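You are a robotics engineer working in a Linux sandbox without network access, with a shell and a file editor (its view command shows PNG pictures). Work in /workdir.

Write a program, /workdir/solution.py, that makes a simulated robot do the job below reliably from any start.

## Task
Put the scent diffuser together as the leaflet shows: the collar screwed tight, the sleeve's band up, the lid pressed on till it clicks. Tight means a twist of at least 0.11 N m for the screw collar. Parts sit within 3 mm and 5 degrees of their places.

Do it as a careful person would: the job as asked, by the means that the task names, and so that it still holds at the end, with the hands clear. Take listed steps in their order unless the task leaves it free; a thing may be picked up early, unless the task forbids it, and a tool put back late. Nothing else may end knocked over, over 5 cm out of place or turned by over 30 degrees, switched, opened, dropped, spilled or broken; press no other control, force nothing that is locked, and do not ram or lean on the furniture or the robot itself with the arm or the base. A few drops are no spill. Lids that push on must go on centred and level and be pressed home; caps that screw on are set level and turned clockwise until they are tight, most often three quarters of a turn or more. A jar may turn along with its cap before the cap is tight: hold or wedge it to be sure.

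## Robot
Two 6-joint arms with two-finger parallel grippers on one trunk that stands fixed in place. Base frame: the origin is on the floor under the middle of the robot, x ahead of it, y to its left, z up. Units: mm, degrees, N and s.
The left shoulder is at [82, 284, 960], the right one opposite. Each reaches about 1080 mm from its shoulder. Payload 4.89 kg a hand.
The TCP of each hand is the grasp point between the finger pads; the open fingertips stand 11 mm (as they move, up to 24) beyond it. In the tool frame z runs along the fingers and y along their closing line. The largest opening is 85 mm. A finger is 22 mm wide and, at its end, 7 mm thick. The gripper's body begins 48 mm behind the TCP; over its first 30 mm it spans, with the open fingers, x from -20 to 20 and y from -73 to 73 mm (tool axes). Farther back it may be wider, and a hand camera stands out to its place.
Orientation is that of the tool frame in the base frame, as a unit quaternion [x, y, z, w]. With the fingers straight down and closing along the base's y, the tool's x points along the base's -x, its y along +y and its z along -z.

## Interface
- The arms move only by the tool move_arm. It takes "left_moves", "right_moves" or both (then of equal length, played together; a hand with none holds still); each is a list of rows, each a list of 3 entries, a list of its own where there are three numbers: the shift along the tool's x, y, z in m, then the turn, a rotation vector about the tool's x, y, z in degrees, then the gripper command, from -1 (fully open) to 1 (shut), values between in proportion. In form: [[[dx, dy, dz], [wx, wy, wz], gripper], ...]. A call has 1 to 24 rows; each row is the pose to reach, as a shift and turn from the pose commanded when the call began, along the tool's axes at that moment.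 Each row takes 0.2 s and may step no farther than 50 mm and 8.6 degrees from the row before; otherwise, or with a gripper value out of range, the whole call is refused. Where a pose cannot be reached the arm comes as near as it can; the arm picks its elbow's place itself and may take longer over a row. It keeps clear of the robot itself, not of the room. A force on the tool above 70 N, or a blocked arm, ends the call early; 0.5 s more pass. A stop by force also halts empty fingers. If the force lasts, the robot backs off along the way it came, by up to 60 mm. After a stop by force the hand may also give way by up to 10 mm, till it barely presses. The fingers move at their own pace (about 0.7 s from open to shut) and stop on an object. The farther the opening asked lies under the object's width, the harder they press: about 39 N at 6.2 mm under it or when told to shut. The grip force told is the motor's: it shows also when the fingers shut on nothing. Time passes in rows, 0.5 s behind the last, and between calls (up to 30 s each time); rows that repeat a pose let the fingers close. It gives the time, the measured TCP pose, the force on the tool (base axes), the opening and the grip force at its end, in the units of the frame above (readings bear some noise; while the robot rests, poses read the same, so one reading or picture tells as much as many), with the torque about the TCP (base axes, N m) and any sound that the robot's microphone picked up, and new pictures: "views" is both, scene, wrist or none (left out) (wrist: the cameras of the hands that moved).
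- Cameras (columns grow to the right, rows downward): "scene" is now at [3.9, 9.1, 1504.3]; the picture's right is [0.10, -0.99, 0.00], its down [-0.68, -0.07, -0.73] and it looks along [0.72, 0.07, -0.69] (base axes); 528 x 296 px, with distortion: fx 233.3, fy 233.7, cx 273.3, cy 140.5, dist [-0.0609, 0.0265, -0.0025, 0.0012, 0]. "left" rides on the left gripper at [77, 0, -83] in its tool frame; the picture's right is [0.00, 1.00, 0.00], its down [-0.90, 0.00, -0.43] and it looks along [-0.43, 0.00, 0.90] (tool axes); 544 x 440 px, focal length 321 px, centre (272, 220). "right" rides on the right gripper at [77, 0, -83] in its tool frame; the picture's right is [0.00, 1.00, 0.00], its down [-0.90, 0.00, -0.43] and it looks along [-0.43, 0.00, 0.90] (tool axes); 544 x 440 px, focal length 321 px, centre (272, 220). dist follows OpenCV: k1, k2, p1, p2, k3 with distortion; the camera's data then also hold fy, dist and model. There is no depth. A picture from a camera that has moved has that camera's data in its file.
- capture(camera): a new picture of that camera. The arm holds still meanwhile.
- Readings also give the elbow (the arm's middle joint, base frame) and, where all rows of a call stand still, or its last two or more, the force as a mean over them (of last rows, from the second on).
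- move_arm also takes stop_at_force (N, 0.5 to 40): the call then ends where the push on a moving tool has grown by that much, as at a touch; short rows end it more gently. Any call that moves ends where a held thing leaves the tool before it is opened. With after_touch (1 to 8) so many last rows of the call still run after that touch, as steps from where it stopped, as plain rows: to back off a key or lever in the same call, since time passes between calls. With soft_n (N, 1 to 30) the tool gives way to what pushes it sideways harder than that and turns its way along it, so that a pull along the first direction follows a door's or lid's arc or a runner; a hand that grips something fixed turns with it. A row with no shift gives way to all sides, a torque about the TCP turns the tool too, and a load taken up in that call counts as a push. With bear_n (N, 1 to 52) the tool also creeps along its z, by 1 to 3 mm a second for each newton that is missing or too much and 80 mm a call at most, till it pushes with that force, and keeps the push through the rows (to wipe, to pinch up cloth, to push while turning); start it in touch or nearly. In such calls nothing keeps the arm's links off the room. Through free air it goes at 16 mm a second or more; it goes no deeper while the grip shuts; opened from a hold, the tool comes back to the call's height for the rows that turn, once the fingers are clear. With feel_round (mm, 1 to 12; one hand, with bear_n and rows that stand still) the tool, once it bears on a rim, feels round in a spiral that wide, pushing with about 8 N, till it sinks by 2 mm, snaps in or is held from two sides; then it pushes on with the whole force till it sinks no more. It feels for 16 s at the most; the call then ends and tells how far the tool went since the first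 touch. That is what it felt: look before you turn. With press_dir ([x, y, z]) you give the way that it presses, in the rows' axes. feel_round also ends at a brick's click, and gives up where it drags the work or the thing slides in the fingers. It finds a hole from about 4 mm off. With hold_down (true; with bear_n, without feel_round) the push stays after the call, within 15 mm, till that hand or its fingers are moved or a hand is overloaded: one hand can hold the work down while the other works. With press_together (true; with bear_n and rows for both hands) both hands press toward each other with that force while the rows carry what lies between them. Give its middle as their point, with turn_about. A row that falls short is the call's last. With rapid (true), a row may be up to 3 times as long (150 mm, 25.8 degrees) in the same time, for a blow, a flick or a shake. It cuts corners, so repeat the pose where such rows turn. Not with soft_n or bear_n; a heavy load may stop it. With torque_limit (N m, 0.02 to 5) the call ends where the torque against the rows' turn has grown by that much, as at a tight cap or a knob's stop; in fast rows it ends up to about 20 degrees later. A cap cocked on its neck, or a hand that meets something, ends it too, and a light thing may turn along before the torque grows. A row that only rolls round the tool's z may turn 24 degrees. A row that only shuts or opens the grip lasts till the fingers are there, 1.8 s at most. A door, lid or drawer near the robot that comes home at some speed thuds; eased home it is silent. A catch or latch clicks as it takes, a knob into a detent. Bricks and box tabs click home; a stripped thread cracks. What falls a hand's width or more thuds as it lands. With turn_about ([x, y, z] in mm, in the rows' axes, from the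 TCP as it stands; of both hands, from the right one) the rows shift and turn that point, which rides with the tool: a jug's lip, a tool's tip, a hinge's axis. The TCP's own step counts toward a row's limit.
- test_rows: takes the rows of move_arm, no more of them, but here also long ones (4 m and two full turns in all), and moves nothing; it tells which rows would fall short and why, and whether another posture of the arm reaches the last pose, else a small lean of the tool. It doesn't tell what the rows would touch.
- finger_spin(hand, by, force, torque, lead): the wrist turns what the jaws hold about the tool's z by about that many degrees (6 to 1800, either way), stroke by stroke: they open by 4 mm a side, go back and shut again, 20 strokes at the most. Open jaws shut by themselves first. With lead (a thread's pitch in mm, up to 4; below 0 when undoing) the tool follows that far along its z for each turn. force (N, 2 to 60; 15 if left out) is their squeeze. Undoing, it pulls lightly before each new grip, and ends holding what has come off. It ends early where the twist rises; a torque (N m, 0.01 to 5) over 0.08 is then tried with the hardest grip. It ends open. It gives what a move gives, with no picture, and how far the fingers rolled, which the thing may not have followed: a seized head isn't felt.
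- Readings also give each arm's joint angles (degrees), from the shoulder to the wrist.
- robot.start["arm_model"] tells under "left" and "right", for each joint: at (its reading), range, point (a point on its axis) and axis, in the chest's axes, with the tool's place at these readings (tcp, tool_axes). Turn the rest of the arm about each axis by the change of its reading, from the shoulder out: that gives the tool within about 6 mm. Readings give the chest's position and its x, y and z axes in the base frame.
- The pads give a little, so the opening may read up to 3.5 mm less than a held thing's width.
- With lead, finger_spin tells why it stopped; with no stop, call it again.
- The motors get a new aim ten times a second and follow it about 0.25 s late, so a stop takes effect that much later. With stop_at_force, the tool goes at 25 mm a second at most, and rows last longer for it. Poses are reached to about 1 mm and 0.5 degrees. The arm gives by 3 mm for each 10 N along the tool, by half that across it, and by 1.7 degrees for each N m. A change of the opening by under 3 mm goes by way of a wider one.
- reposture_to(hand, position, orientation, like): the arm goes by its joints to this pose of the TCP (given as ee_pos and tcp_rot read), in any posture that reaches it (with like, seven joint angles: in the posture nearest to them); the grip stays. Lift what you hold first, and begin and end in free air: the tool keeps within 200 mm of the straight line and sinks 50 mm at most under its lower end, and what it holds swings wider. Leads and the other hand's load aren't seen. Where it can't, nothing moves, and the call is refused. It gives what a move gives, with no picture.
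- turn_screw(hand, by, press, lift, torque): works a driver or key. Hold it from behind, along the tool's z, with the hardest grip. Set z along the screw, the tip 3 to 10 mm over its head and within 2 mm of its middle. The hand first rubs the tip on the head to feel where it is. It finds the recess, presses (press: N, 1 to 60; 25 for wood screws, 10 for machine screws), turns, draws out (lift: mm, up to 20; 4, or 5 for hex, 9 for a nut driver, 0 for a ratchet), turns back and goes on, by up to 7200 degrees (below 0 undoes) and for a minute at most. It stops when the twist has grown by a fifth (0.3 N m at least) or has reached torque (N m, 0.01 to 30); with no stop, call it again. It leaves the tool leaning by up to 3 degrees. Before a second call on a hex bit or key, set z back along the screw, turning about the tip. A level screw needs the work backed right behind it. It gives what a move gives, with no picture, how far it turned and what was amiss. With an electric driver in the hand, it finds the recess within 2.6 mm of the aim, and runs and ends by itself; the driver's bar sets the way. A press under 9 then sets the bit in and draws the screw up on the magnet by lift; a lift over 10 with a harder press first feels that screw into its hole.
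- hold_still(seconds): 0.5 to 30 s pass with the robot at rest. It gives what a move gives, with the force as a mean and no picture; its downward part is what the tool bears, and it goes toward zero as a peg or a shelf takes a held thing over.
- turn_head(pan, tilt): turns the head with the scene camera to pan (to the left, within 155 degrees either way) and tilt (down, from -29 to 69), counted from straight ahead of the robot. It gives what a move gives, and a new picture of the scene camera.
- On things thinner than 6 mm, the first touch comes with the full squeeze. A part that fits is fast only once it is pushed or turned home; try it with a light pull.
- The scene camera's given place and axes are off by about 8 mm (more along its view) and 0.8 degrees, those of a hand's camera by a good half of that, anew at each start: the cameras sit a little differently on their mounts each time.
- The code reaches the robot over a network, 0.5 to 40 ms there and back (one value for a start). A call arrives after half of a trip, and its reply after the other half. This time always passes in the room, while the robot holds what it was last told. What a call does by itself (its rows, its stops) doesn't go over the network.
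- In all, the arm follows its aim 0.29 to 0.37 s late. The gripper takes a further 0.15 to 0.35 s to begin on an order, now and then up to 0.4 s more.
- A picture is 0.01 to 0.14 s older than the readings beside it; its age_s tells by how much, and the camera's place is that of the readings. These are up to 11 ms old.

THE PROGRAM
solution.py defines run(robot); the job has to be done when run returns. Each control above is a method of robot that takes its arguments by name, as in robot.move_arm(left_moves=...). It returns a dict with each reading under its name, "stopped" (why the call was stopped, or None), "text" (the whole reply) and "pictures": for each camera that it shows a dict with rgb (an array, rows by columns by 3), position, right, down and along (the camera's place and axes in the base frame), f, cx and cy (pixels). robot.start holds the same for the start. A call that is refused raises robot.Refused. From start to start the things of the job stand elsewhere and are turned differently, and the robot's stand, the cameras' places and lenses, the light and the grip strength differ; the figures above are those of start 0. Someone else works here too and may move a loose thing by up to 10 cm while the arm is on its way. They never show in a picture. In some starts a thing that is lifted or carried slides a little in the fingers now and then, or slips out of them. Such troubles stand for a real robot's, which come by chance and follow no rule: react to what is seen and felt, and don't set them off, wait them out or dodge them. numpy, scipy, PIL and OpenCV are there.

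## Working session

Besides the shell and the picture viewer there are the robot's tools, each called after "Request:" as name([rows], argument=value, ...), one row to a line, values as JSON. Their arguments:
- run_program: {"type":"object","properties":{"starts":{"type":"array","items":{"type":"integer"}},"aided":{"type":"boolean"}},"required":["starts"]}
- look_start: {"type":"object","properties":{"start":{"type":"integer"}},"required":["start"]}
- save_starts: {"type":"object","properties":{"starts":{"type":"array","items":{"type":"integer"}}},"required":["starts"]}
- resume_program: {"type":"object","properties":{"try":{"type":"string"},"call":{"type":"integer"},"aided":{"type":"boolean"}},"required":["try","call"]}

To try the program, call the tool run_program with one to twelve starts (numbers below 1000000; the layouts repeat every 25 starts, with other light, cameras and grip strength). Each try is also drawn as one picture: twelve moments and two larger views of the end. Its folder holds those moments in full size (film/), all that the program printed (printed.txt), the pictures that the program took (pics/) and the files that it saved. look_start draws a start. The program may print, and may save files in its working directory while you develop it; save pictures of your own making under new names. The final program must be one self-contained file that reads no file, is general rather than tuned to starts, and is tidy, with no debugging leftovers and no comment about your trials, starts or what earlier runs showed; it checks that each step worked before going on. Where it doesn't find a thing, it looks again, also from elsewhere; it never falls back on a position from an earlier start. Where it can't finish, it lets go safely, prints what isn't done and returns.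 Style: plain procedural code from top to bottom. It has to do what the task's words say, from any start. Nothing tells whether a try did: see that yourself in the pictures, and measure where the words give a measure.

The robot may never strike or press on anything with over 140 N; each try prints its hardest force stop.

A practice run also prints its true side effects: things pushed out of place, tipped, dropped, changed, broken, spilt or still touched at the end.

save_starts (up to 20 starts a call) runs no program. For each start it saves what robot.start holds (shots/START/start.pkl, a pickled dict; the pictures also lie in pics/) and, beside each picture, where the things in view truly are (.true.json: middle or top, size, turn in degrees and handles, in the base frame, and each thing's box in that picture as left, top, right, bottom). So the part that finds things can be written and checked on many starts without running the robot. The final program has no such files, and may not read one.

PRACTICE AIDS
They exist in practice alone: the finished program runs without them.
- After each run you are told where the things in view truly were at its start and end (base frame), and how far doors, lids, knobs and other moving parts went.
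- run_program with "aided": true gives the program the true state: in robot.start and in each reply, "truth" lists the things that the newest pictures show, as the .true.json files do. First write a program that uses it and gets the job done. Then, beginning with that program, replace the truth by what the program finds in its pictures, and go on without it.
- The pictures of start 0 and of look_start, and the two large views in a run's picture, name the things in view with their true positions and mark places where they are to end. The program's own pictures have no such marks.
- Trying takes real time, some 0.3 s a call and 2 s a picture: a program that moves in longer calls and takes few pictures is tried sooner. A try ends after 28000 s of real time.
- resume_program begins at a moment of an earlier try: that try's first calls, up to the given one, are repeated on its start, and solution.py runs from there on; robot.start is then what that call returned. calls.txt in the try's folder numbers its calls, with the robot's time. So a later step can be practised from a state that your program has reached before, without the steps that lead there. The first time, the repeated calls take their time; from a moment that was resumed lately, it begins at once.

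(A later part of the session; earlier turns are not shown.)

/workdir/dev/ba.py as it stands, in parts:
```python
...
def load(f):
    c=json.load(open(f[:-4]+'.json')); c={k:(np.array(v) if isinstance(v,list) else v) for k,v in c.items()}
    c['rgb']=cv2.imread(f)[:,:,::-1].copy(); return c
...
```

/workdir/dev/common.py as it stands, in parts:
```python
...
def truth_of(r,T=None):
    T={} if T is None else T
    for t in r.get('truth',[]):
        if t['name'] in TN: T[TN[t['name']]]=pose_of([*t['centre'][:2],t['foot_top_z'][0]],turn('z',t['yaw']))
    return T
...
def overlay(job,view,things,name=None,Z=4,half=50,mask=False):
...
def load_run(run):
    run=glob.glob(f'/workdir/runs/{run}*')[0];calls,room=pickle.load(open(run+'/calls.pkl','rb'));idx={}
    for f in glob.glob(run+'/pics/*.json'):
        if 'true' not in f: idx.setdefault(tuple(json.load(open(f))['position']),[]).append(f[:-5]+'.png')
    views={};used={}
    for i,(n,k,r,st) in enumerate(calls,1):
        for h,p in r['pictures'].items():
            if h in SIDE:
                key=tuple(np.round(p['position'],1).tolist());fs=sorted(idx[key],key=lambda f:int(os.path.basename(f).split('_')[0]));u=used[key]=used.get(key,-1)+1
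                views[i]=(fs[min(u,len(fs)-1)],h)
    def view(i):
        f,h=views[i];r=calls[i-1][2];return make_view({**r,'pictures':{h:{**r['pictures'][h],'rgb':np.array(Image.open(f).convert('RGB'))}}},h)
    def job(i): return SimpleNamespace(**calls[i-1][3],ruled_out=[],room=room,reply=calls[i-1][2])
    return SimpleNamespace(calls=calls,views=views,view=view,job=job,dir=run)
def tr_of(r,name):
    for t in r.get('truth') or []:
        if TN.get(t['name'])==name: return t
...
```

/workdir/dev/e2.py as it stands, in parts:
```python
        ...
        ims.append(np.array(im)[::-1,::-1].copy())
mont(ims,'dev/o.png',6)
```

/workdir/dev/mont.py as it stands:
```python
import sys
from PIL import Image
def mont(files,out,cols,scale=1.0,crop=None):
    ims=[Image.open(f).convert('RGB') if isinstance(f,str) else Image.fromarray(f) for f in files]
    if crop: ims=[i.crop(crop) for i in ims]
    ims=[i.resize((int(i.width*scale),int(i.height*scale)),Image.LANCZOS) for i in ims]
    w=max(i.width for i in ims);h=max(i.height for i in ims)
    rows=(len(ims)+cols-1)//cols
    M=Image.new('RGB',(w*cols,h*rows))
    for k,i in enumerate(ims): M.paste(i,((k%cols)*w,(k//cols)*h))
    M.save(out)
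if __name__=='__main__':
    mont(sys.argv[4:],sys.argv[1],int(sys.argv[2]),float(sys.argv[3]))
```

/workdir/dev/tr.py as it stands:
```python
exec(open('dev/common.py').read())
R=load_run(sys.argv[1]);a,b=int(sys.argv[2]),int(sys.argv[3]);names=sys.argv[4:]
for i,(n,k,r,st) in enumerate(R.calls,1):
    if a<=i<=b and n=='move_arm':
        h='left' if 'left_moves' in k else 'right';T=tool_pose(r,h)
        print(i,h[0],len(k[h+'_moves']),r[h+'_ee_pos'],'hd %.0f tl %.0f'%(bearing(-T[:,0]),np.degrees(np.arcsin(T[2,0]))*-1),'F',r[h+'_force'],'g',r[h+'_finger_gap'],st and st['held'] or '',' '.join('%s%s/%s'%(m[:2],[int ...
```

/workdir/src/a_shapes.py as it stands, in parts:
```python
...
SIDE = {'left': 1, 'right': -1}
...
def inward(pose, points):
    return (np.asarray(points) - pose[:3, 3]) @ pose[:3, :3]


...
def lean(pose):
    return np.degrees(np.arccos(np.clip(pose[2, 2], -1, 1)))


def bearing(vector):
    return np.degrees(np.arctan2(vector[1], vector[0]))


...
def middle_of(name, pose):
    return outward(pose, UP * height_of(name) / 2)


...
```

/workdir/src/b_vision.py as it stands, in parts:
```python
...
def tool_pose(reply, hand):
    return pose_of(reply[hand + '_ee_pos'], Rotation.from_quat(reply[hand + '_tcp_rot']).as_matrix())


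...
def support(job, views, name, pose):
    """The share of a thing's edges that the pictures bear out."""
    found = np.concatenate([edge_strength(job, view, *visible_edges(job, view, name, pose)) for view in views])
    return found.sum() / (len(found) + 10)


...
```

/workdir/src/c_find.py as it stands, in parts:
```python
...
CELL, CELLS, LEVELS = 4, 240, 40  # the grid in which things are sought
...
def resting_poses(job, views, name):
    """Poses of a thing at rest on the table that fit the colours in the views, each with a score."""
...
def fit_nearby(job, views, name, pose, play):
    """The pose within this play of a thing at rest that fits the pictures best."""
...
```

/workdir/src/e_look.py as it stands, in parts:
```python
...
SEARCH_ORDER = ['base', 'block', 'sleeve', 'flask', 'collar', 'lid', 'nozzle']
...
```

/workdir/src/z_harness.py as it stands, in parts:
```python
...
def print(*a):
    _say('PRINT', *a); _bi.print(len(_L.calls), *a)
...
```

```bash
cd /workdir && python3 - <<'E'
s=open('dev/common.py').read()
s=s.replace("            if h in SIDE:\n","            if h in SIDE and idx:\n")
open('dev/common.py','w').write(s)
E
cat > dev/slides.py <<'E'
exec(open('dev/common.py').read())
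n_c=0
for run in sorted(glob.glob('runs/0[1-9][0-9]_start*')):
    if not os.path.exists(run+'/calls.pkl') or run[5:8]<(sys.argv[1] if len(sys.argv)>1 else '013'): continue
    try: calls,_=pickle.load(open(run+'/calls.pkl','rb'))
    except Exception: continue
    ref=None;prev=None
    for i,(n,k,r,st) in enumerate(calls,1):
        if n!='move_arm': continue
        h='left' if 'left_moves' in k else 'right';held=st and st['held']
        if held and ref is None:
            t=tr_of(prev,held);n_c+=1
            if t: ref=inward(tool_pose(prev,h),t['centre']);t0=prev['clock'];p0=np.array(prev[h+'_ee_pos']);j=0
        if not held: ref=None
        elif ref is not None:
            j+=1;t=tr_of(r,held);lost='left the' in str(r['stopped'])
            if t or lost:
                c=inward(tool_pose(r,h),t['centre']) if t else ref+999
                if np.linalg.norm(c-ref)>2.6:
                    print(run[5:],i,held,'LOST' if lost else 'slid %s'%(c-ref).round(0),'call#%d t %.1f-%.1f'%(j,prev['clock']-t0,r['clock']-t0),'from',(np.array(prev[h+'_ee_pos'])-p0).round(0),'to',(np.array(r[h+'_ee_pos'])-p0).round(0),'grip',prev[h+'_finger_force'],'tilt',t and t['tilt'],'Fz',r[h+'_force'][2]);ref=c
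        prev=r
print(n_c,'carries')
E
python3 dev/slides.py
```

```text
013_start2 61 flask slid [ 7.  1. 13.] call#3 t 3.0-5.5 from [ 0.  1. 52.] to [91. 53. 52.] grip 36.7 tilt 1 Fz 0.2
013_start2 69 flask slid [ 4. -1. -3.] call#11 t 29.7-46.6 from [91. 53. 42.] to [91. 54. 38.] grip 37.1 tilt 13 Fz 8.3
015_start26 238 sleeve slid [-0.  1.  5.] call#1 t 0.0-2.7 from [0. 0. 0.] to [  0.   0. 127.] grip 24.3 tilt 3 Fz -0.5
015_start26 299 lid slid [-0.  1.  5.] call#2 t 2.7-6.2 from [  0.   0. 149.] to [ 71. 107. 147.] grip 24.9 tilt 0 Fz 0.1
015_start34 52 flask LOST call#1 t 0.0-2.3 from [0. 0. 0.] to [-2.  0. 62.] grip 28.5 tilt 0 Fz 0.2
015_start34 125 collar LOST call#2 t 2.7-4.9 from [  0.   0. 126.] to [-17. 108. 127.] grip 27.0 tilt 0 Fz -0.9
016_start35 782 lid LOST call#1 t 0.0-2.8 from [0. 0. 0.] to [  0.  -0. 131.] grip 22.6 tilt 0 Fz -0.8
016_start35 815 lid slid [0. 0. 4.] call#2 t 3.1-5.8 from [  1.   0. 148.] to [ 78. -74. 149.] grip 22.4 tilt 0 Fz 0.4
018_start37 116 collar slid [0. 0. 4.] call#2 t 2.9-6.2 from [ -0.  -1. 126.] to [172.  23. 125.] grip 34.8 tilt 0 Fz 0.5
018_start37 248 sleeve LOST call#1 t 0.0-2.5 from [0. 0. 0.] to [ 0.  0. 99.] grip 34.6 tilt 0 Fz -0.8
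018_start37 313 lid LOST call#1 t 0.0-3.0 from [0. 0. 0.] to [  0.  -0. 138.] grip 34.2 tilt 0 Fz -0.4
018_start38 256 sleeve slid [ 0. -0.  4.] call#1 t 0.0-3.0 from [0. 0. 0.] to [ -1.   0. 127.] grip 37.4 tilt 0 Fz -0.3
018_start38 257 sleeve slid [ 1. -0.  4.] call#2 t 3.0-5.9 from [ -1.   0. 127.] to [-48. 118. 127.] grip 37.3 tilt 0 Fz -0.5
023_start42 62 flask slid [-0.  0.  4.] call#2 t 2.1-4.7 from [-0. -1. 61.] to [-85.  66.  62.] grip 20.6 tilt 1 Fz -0.4
023_start43 65 flask LOST call#1 t 0.0-2.6 from [0. 0. 0.] to [-0. -0. 63.] grip 38.9 tilt 90 Fz 1.0
023_start43 213 nozzle slid [2. 0. 2.] call#4 t 6.4-8.4 from [-162.  -46.   93.] to [-162.  -45.   73.] grip 39.5 tilt 0 Fz -0.5
023_start43 379 sleeve slid [1. 0. 3.] call#6 t 8.7-14.1 from [135.  19. 126.] to [135.  19.  45.] grip 38.7 tilt 0 Fz -1.0
023_start44 200 sleeve slid [-0.  1. 39.] call#1 t 0.0-2.8 from [0. 0. 0.] to [  0.   0. 126.] grip 33.7 tilt 1 Fz -0.9
023_start44 201 sleeve slid [-4.  0. -1.] call#2 t 2.8-6.2 from [  0.   0. 126.] to [ -29. -189.  133.] grip 33.7 tilt 5 Fz 9.5
023_start44 202 sleeve slid [-4.  4. -3.] call#3 t 6.2-7.8 from [ -29. -189.  133.] to [ -30. -190.  129.] grip 33.3 tilt 11 Fz 13.1
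023_start44 209 sleeve slid [ 0. -3.  2.] call#10 t 15.7-18.4 from [ -24. -189.  154.] to [ -82. -172.  185.] grip 33.9 tilt 10 Fz -0.9
023_start44 225 sleeve slid [ 6. -1.  0.] call#26 t 40.2-53.5 from [ -20. -193.  123.] to [ -21. -196.  101.] grip 34.1 tilt 3 Fz 0.0
023_start44 231 sleeve LOST call#32 t 60.7-63.4 from [ -52. -242.  185.] to [ -67. -200.  186.] grip 33.7 tilt 90 Fz 0.4
023_start47 126 collar slid [0. 0. 4.] call#1 t 0.0-2.9 from [0. 0. 0.] to [ -0.   0. 128.] grip 27.8 tilt 1 Fz 0.2
023_start47 226 sleeve slid [ 1. -0. 27.] call#1 t 0.0-2.9 from [0. 0. 0.] to [ -1.   2. 126.] grip 27.6 tilt 1 Fz -1.2
023_start47 258 lid slid [ 0. -1.  4.] call#1 t 0.0-3.1 from [0. 0. 0.] to [ -0.  -0. 148.] grip 27.3 tilt 0 Fz 0.0
023_start47 260 lid slid [-0.  1.  3.] call#3 t 6.8-7.8 from [ 18. 212. 148.] to [ 19. 212. 149.] grip 25.9 tilt 0 Fz -0.6
148 carries
```

```bash
cd /workdir && awk '$1>=326 && $1<=392' runs/023_start43/log.txt | cut -c1-190; echo; awk '$1>=108 && $1<=150' runs/023_start46/log.txt | cut -c1-190; python3 dev/tr.py 023_start50 120 131 nozzle flask;  awk '$1>=120 && $1<=200' runs/023_start50/log.txt | cut -c1-190
```

```text
328   697    call right [852.4, -6.1, 833.4] F [0.5, -0.1, 1.3] T [0.01, 0.02, -0.03] gap 27.8  the torque grew by the amount as {'bear_n': 8}
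328   697 turn_collar True 0.2 grip 39.0 
334   708 measure base [ 0.2 -1.  -0.9] lean 0.0/0 yaw 7.4 0.72 
334   708 check_seat collar off [ 0.27 -0.31  0.5 ] truth [ 0.5 -1.3  0.4] lean 0.2/0 
334   708 plan_mounting sleeve None 
334   708 plan_stopover sleeve namespace(cost=np.float64(124.73740466734645), hand='right', heading=np.float64(114.6679812317411), tilt=-65) [733.29  20.21 767.45] [-0.5   0.87  0.  ] (10s)
340   729 measure sleeve [ 0.7 -0.9  0.8] lean 180.0/0 0.71 
340   729 PRINT Setback: the sleeve lies the other way round
356   754 search sleeve [ 0.4 -1.2  0.2] lean 0.0/0 0.88 (5s)
356   754 plan_mounting sleeve ('right', 39, 15, 5) 
360   767 measure base [ 0.2 -0.9 -0.9] lean 0.0/0 yaw 6.5 0.71 
364   775 measure sleeve [ 0.4 -1.1  0.9] lean 0.0/0 0.78 
366   779 measure sleeve [ 0.5 -1.   0.8] lean 0.0/0 0.80 
373   791 pick_up sleeve [-0.4  0.6 -0.2] lean 0.4/0 gap 55.8 
376   797 follow_slide sleeve False [ 0.  -0.1  0.4] lean 0.4/1 0.49 
376   797 measure base [ 0.1 -0.9 -0.9] lean 0.0/0 yaw 2.4 0.77 
379   805 !! TRUTH sleeve slid [-0.3  0.3  2.7] to [853.0, -6.0, 830.0] tilt 0 -> 0 down [ 0.09 -0.    1.  ]
381   806 follow_slide sleeve True [-0.8 -0.2  0.9] lean 0.1/0 0.64 
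383   810 follow_slide sleeve False [ 0.1 -0.2  0.9] lean 0.1/0 0.50 
383   810 measure base [ 0.3 -0.8 -0.9] lean 0.0/0 yaw 4.1 0.76 
387   818 follow_slide sleeve False [-0.1 -0.   1.3] lean 0.5/0 0.53 
392   825    call right [851.0, -5.1, 846.2] F [-0.5, -0.5, 0.8] T [0.02, 0.03, -0.02] gap 55.7  the force on the tool changed by 
392   825 insert sleeve off seat [0.1  1.09 1.51] 

110   242 measure base [-0.8  1.  -0.2] lean 0.0/0 yaw 2.4 0.71 
110   242 check_seat nozzle off [0.05 0.88 1.12] truth [-0.8  0.8  1.2] lean 0.4/0 
110   242 plan_mounting collar None 
110   242 plan_stopover collar namespace(cost=np.float64(206.32329092948027), hand='right', heading=np.float64(449.99999857614705), tilt=40) [694.64  73.54 753.8 ] [ 0.5  -0.87  0.  ] (20s)
115   277 measure collar [ 3.7 -0.6 -0.5] lean 180.0/0 0.66 
115   277 gone sleeve [-73.   -3.4   1. ] lean 0.0/0 2 
115   277 PRINT Setback: the sleeve is not where it was
130   302 gone sleeve [-73.   -3.4   1. ] lean 0.0/0 5 
130   302 search sleeve [0.2 1.8 0.5] lean 0.0/0 0.90 (4s)
130   302 search collar [ 1.1  1.9 -0.2] lean 0.0/0 0.86 
130   302 plan_mounting collar ('right', 110, 120, -30) 
134   317 measure base [ 0.   1.4 -0.6] lean 0.0/0 yaw 1.3 0.68 
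139   326 measure collar [1.  1.6 0.4] lean 0.0/0 0.83 
143   337 measure collar [0.8 1.6 0.7] lean 0.0/0 0.88 
149   347 pick_up collar [-0.2  0.5 -0.3] lean 0.1/1 gap 27.7 
120 l 11 [769.1, 178.1, 896.0] hd 75 tl 10 F [-0.2, -0.2, 0.4] g 27.8 collar fl[884, 2, 783]/0    
121 l 16 [880.6, 2.7, 894.8] hd -13 tl 10 F [0.6, 0.1, 0.1] g 27.8 collar fl[884, 2, 783]/0    
122 l 1 [880.6, 2.8, 894.8] hd -13 tl 10 F [-0.9, 0.5, -0.6] g 27.8 collar no[885, 2, 808]/0 fl[884, 2, 783]/0 PIC   
123 l 2 [880.5, 2.8, 894.8] hd -13 tl 10 F [0.5, -0.4, 0.3] g 27.8 collar no[885, 2, 808]/0 fl[884, 2, 783]/0    
124 l 2 [880.6, 2.8, 894.9] hd -13 tl 10 F [-0.3, 0.9, -0.3] g 27.8 collar no[885, 2, 808]/0 fl[884, 2, 783]/0    
125 l 2 [880.5, 2.7, 894.8] hd -13 tl 10 F [-0.2, 0.4, -0.8] g 27.8 collar no[885, 2, 808]/0 fl[884, 2, 783]/0    
126 l 2 [880.5, 2.0, 894.8] hd -13 tl 10 F [-0.2, 0.6, -0.7] g 27.8 collar no[885, 2, 808]/0 fl[884, 2, 783]/0    
127 l 10 [880.4, 2.5, 864.1] hd -13 tl 10 F [-0.2, 0.3, -0.4] g 27.8 collar no[885, 2, 808]/0 fl[884, 2, 783]/0    
128 l 1 [880.5, 2.4, 864.2] hd -13 tl 10 F [-0.6, -0.3, 0.7] g 27.8 collar no[885, 2, 808]/0 fl[884, 2, 783]/0 PIC   
129 l 2 [880.7, 2.5, 862.9] hd -13 tl 10 F [0.0, 0.4, -0.1] g 27.8 collar no[885, 2, 808]/0 fl[884, 2, 783]/0    
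130 l 22 [881.7, 3.8, 842.9] hd -13 tl 10 F [0.2, 1.2, -1.4] g 27.8 collar no[884, 4, 810]/0 fl[884, 3, 785]/0   S 
131 l 2 [881.8, 3.8, 843.0] hd -13 tl 10 F [0.1, 0.3, -0.4] g 41.8  no[884, 3, 808]/0 fl[884, 3, 783]/0    
122   264 follow_slide collar False [0.  0.2 0.4] lean 0.1/0 0.72 
122   264 measure base [-2.   0.7 -0. ] lean 0.0/0 yaw 1.6 0.76 
128   271 follow_slide collar False [-0.1 -0.2  0.8] lean 0.1/0 0.74 
130   277 !! TRUTH nozzle moved [-1.  2.  2.] to [884.0, 4.0, 810.0] tilt 0 -> 0 down 
130   277    call left [881.7, 3.8, 842.9] F [0.2, 1.2, -1.4] T [0.01, 0.0, 0.0] gap 27.8  the force on the tool changed by 
130   277 insert collar off seat [1.01 0.52 1.81] 
136   288 measure base [-1.8  0.7 -0. ] lean 0.0/0 yaw -0.6 0.75 
136   288 check_seat collar off [ 0.37 -0.   -0.32] truth [-0.4 -0.3  0.4] lean 0.2/0 
136   288 plan_strokes ('left', 8, np.int64(30), np.int64(110)) 
160   335 !! TRUTH nozzle moved [ 1. -2. -2.] to [885.0, 2.0, 808.0] tilt 0 -> 0 down 
195   404 !! TRUTH nozzle moved [-2.  2.  0.] to [883.0, 4.0, 808.0] tilt 0 -> 1 down 
```

```bash
cd /workdir && grep -H "search.*lean 1[0-9][0-9]\|search.*None\|search.*lean 9" runs/0{16,18,23}*/log.txt | cut -c1-150; cat > dev/tmp.py <<'E'
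exec(open('dev/common.py').read())
for run,name in (('023_start43','sleeve'),('023_start46','collar')):
    R=load_run(run);idx=sorted(R.views)[:10];V=[R.view(i) for i in idx];job=R.job(idx[-1]+1)
    job.room=np.zeros((CELLS,CELLS));job.things={k:v for k,v in job.things.items() if SEARCH_ORDER.index(k)<SEARCH_ORDER.index(name)}
    T={}
    for i in idx: truth_of(R.calls[i-1][2],T)
    for score,pose in resting_poses(job,V,name):
        p=fit_nearby(job,V,name,pose,9)
        print(run,name,'%.2f'%score,'lean %.0f'%lean(pose),(middle_of(name,pose)-middle_of(name,T[name])).round(1),(middle_of(name,p)-middle_of(name,T[name])).round(1),'%.2f'%support(job,V,name,p))
    print('true','%.2f'%support(job,V,name,fit_nearby(job,V,name,T[name],3)))
R=load_run('023_start43');idx=[i for i in sorted(R.views) if 65<i<=80];V=[R.view(i) for i in idx];job=R.job(80);job.things.pop('flask',None)
t=tr_of(R.calls[79][2],'flask');print(t)
for score,pose in resting_poses(job,V,'flask'):
    p=fit_nearby(job,V,'flask',pose,9)
    print('%.2f'%score,'lean %.0f'%lean(pose),bearing(pose[:,2]).round(),middle_of('flask',pose).round(1),middle_of('flask',p).round(1),'%.2f'%support(job,V,'flask',p))
mont([overlay(job,v,job.things,Z=1) for v in V],'dev/o.png',3)
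E
python3 dev/tmp.py
```

```text
runs/023_start43/log.txt: 30    55 search sleeve [-0.  -1.2  0.9] lean 180.0/0 0.80 (6s)
runs/023_start43/log.txt:112   254 search flask None False (5s)
runs/023_start44/log.txt:243   530 search sleeve None False (3s)
runs/023_start44/log.txt:254   556 search sleeve None False (3s)
runs/023_start44/log.txt:264   578 search sleeve None False (3s)
runs/023_start44/log.txt:274   602 search sleeve None False (3s)
runs/023_start44/log.txt:286   628 search sleeve None False (4s)
runs/023_start44/log.txt:298   657 search sleeve None False (3s)
runs/023_start44/log.txt:310   683 search sleeve None False (3s)
runs/023_start44/log.txt:320   706 search sleeve None False (3s)
runs/023_start44/log.txt:332   732 search sleeve None False (4s)
runs/023_start44/log.txt:343   758 search sleeve None False (3s)
runs/023_start44/log.txt:354   782 search sleeve None False (4s)
runs/023_start44/log.txt:364   806 search sleeve None False (3s)
runs/023_start44/log.txt:376   832 search sleeve None False (3s)
runs/023_start44/log.txt:388   860 search sleeve None False (3s)
runs/023_start44/log.txt:400   886 search sleeve None False (2s)
runs/023_start44/log.txt:411   910 search sleeve None False (4s)
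runs/023_start44/log.txt:423   936 search sleeve None False (4s)
runs/023_start44/log.txt:434   962 search sleeve None False (3s)
runs/023_start44/log.txt:444   985 search sleeve None False (3s)
runs/023_start44/log.txt:454  1008 search sleeve None False (4s)
runs/023_start44/log.txt:466  1035 search sleeve None False (3s)
runs/023_start44/log.txt:478  1063 search sleeve None False (3s)
runs/023_start44/log.txt:490  1089 search sleeve None False (2s)
runs/023_start44/log.txt:500  1110 search sleeve None False (4s)
runs/023_start44/log.txt:513  1138 search sleeve None False (3s)
runs/023_start44/log.txt:524  1164 search sleeve None False (3s)
runs/023_start44/log.txt:534  1186 search sleeve None False (3s)
runs/023_start44/log.txt:544  1210 search sleeve None False (3s)
runs/023_start44/log.txt:556  1235 search sleeve None False (3s)
runs/023_start44/log.txt:568  1263 search sleeve None False (3s)
runs/023_start44/log.txt:580  1288 search sleeve None False (2s)
runs/023_start44/log.txt:590  1310 search sleeve None False (3s)
runs/023_start44/log.txt:602  1336 search sleeve None False (3s)
runs/023_start44/log.txt:613  1362 search sleeve None False (3s)
runs/023_start44/log.txt:623  1385 search sleeve None False (3s)
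runs/023_start44/log.txt:633  1408 search sleeve None False (3s)
runs/023_start44/log.txt:645  1434 search sleeve None False (4s)
runs/023_start44/log.txt:656  1462 search sleeve None False (3s)
runs/023_start44/log.txt:668  1488 search sleeve None False (2s)
runs/023_start44/log.txt:678  1510 search sleeve None False (3s)
runs/023_start44/log.txt:690  1536 search sleeve None False (4s)
runs/023_start44/log.txt:701  1562 search sleeve None False (3s)
runs/023_start44/log.txt:711  1585 search sleeve None False (3s)
runs/023_start44/log.txt:723  1611 search sleeve None False (3s)
runs/023_start44/log.txt:735  1636 search sleeve None False (4s)
runs/023_start44/log.txt:746  1664 search sleeve None False (3s)
runs/023_start44/log.txt:758  1690 search sleeve None False (2s)
runs/023_start44/log.txt:768  1712 search sleeve None False (3s)
runs/023_start44/log.txt:780  1739 search sleeve None False (4s)
runs/023_start44/log.txt:791  1765 search sleeve None False (3s)
runs/023_start44/log.txt:801  1788 search sleeve None False (3s)
runs/023_start44/log.txt:811  1810 search sleeve None False (3s)
runs/023_start44/log.txt:823  1836 search sleeve None False (3s)
runs/023_start44/log.txt:836  1865 search sleeve None False (3s)
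runs/023_start44/log.txt:848  1891 search sleeve None False (2s)
runs/023_start44/log.txt:858  1913 search sleeve None False (3s)
runs/023_start46/log.txt: 24    49 search collar [0.5 0.8 1.1] lean 180.0/0 0.79 (2s)
023_start43 sleeve 0.31 lean 0 [  8.5 -23.7  -0.6] [  0.9 -13.3  -0.4] 0.52
023_start43 sleeve 0.27 lean 0 [344.5 -83.7  -0.6] [353.4 -93.5  -0.2] 0.22
023_start43 sleeve 0.26 lean 0 [416.5 -19.7  -0.6] [415.8 -28.9   0.6] 0.17
023_start43 sleeve 0.38 lean 90 [ 192.5 -207.7  -20.1] [ 198.2 -216.3  -19.6] 0.25
023_start43 sleeve 0.38 lean 90 [ 192.5 -207.7  -20.1] [ 199.3 -198.2  -20.9] 0.23
023_start43 sleeve 0.38 lean 90 [ 256.5 -143.7  -20.1] [ 247.8 -153.4  -19.5] 0.16
023_start43 sleeve 0.38 lean 90 [ 256.5 -143.7  -20.1] [ 251.7 -152.6  -20.6] 0.15
023_start43 sleeve 0.36 lean 90 [404.5 -11.7 -20.1] [405.8 -19.6 -20.4] 0.17
023_start43 sleeve 0.36 lean 90 [404.5 -11.7 -20.1] [395.2 -16.4 -19.9] 0.16
023_start43 sleeve 0.29 lean 180 [ 0.5 -3.7 -0.6] [-0.  -1.2  0.4] 0.80
023_start43 sleeve 0.22 lean 180 [392.5 652.3  -0.6] [398.3 659.7  -1.1] 0.08
023_start43 sleeve 0.20 lean 180 [416.5 -19.7  -0.6] [423.5 -18.    0.2] 0.24
true 0.88
023_start46 collar 0.62 lean 0 [ 0.4  3.  -0.1] [0.4 0.9 0.3] 0.80
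023_start46 collar 0.73 lean 90 [0.4 3.  6.3] [-0.6  0.2  6.1] 0.50
023_start46 collar 0.73 lean 90 [0.4 3.  6.3] [-0.4  1.8  5. ] 0.49
023_start46 collar 0.67 lean 180 [ 0.4 -1.  -0.1] [0.5 0.8 0.6] 0.79
true 0.81
{'name': 'square flask', 'centre': [782.0, 90.0, 756.0], 'size': [32.0, 32.0, 66.0], 'yaw': -26.0, 'tilt': 90, 'foot_top_z': [740.0, 772.0]}
0.29 lean 0 0.0 [1373.5   37.3  772.4] [1367.5   42.9  772.4] 0.50
0.28 lean 0 0.0 [1337.5   13.3  772.4] [1348.7   16.9  772.6] 0.46
0.27 lean 0 0.0 [1409.5   61.3  772.4] [1423.1   59.1  772.2] 0.53
0.48 lean 90 20.0 [781.5 101.3 755.4] [781.2  92.8 756.4] 0.39
0.48 lean 90 -160.0 [781.5 101.3 755.4] [784.5  92.4 756.2] 0.40
0.47 lean 90 160.0 [817.5 101.3 755.4] [808.3  98.8 755.3] 0.26
0.47 lean 90 -20.0 [817.5 101.3 755.4] [807.8  97.8 755.4] 0.30
0.32 lean 90 40.0 [1461.5   29.3  755.4] [1466.5   30.9  756.8] 0.41
0.32 lean 90 -140.0 [1461.5   29.3  755.4] [1466.4   27.3  756. ] 0.43
```

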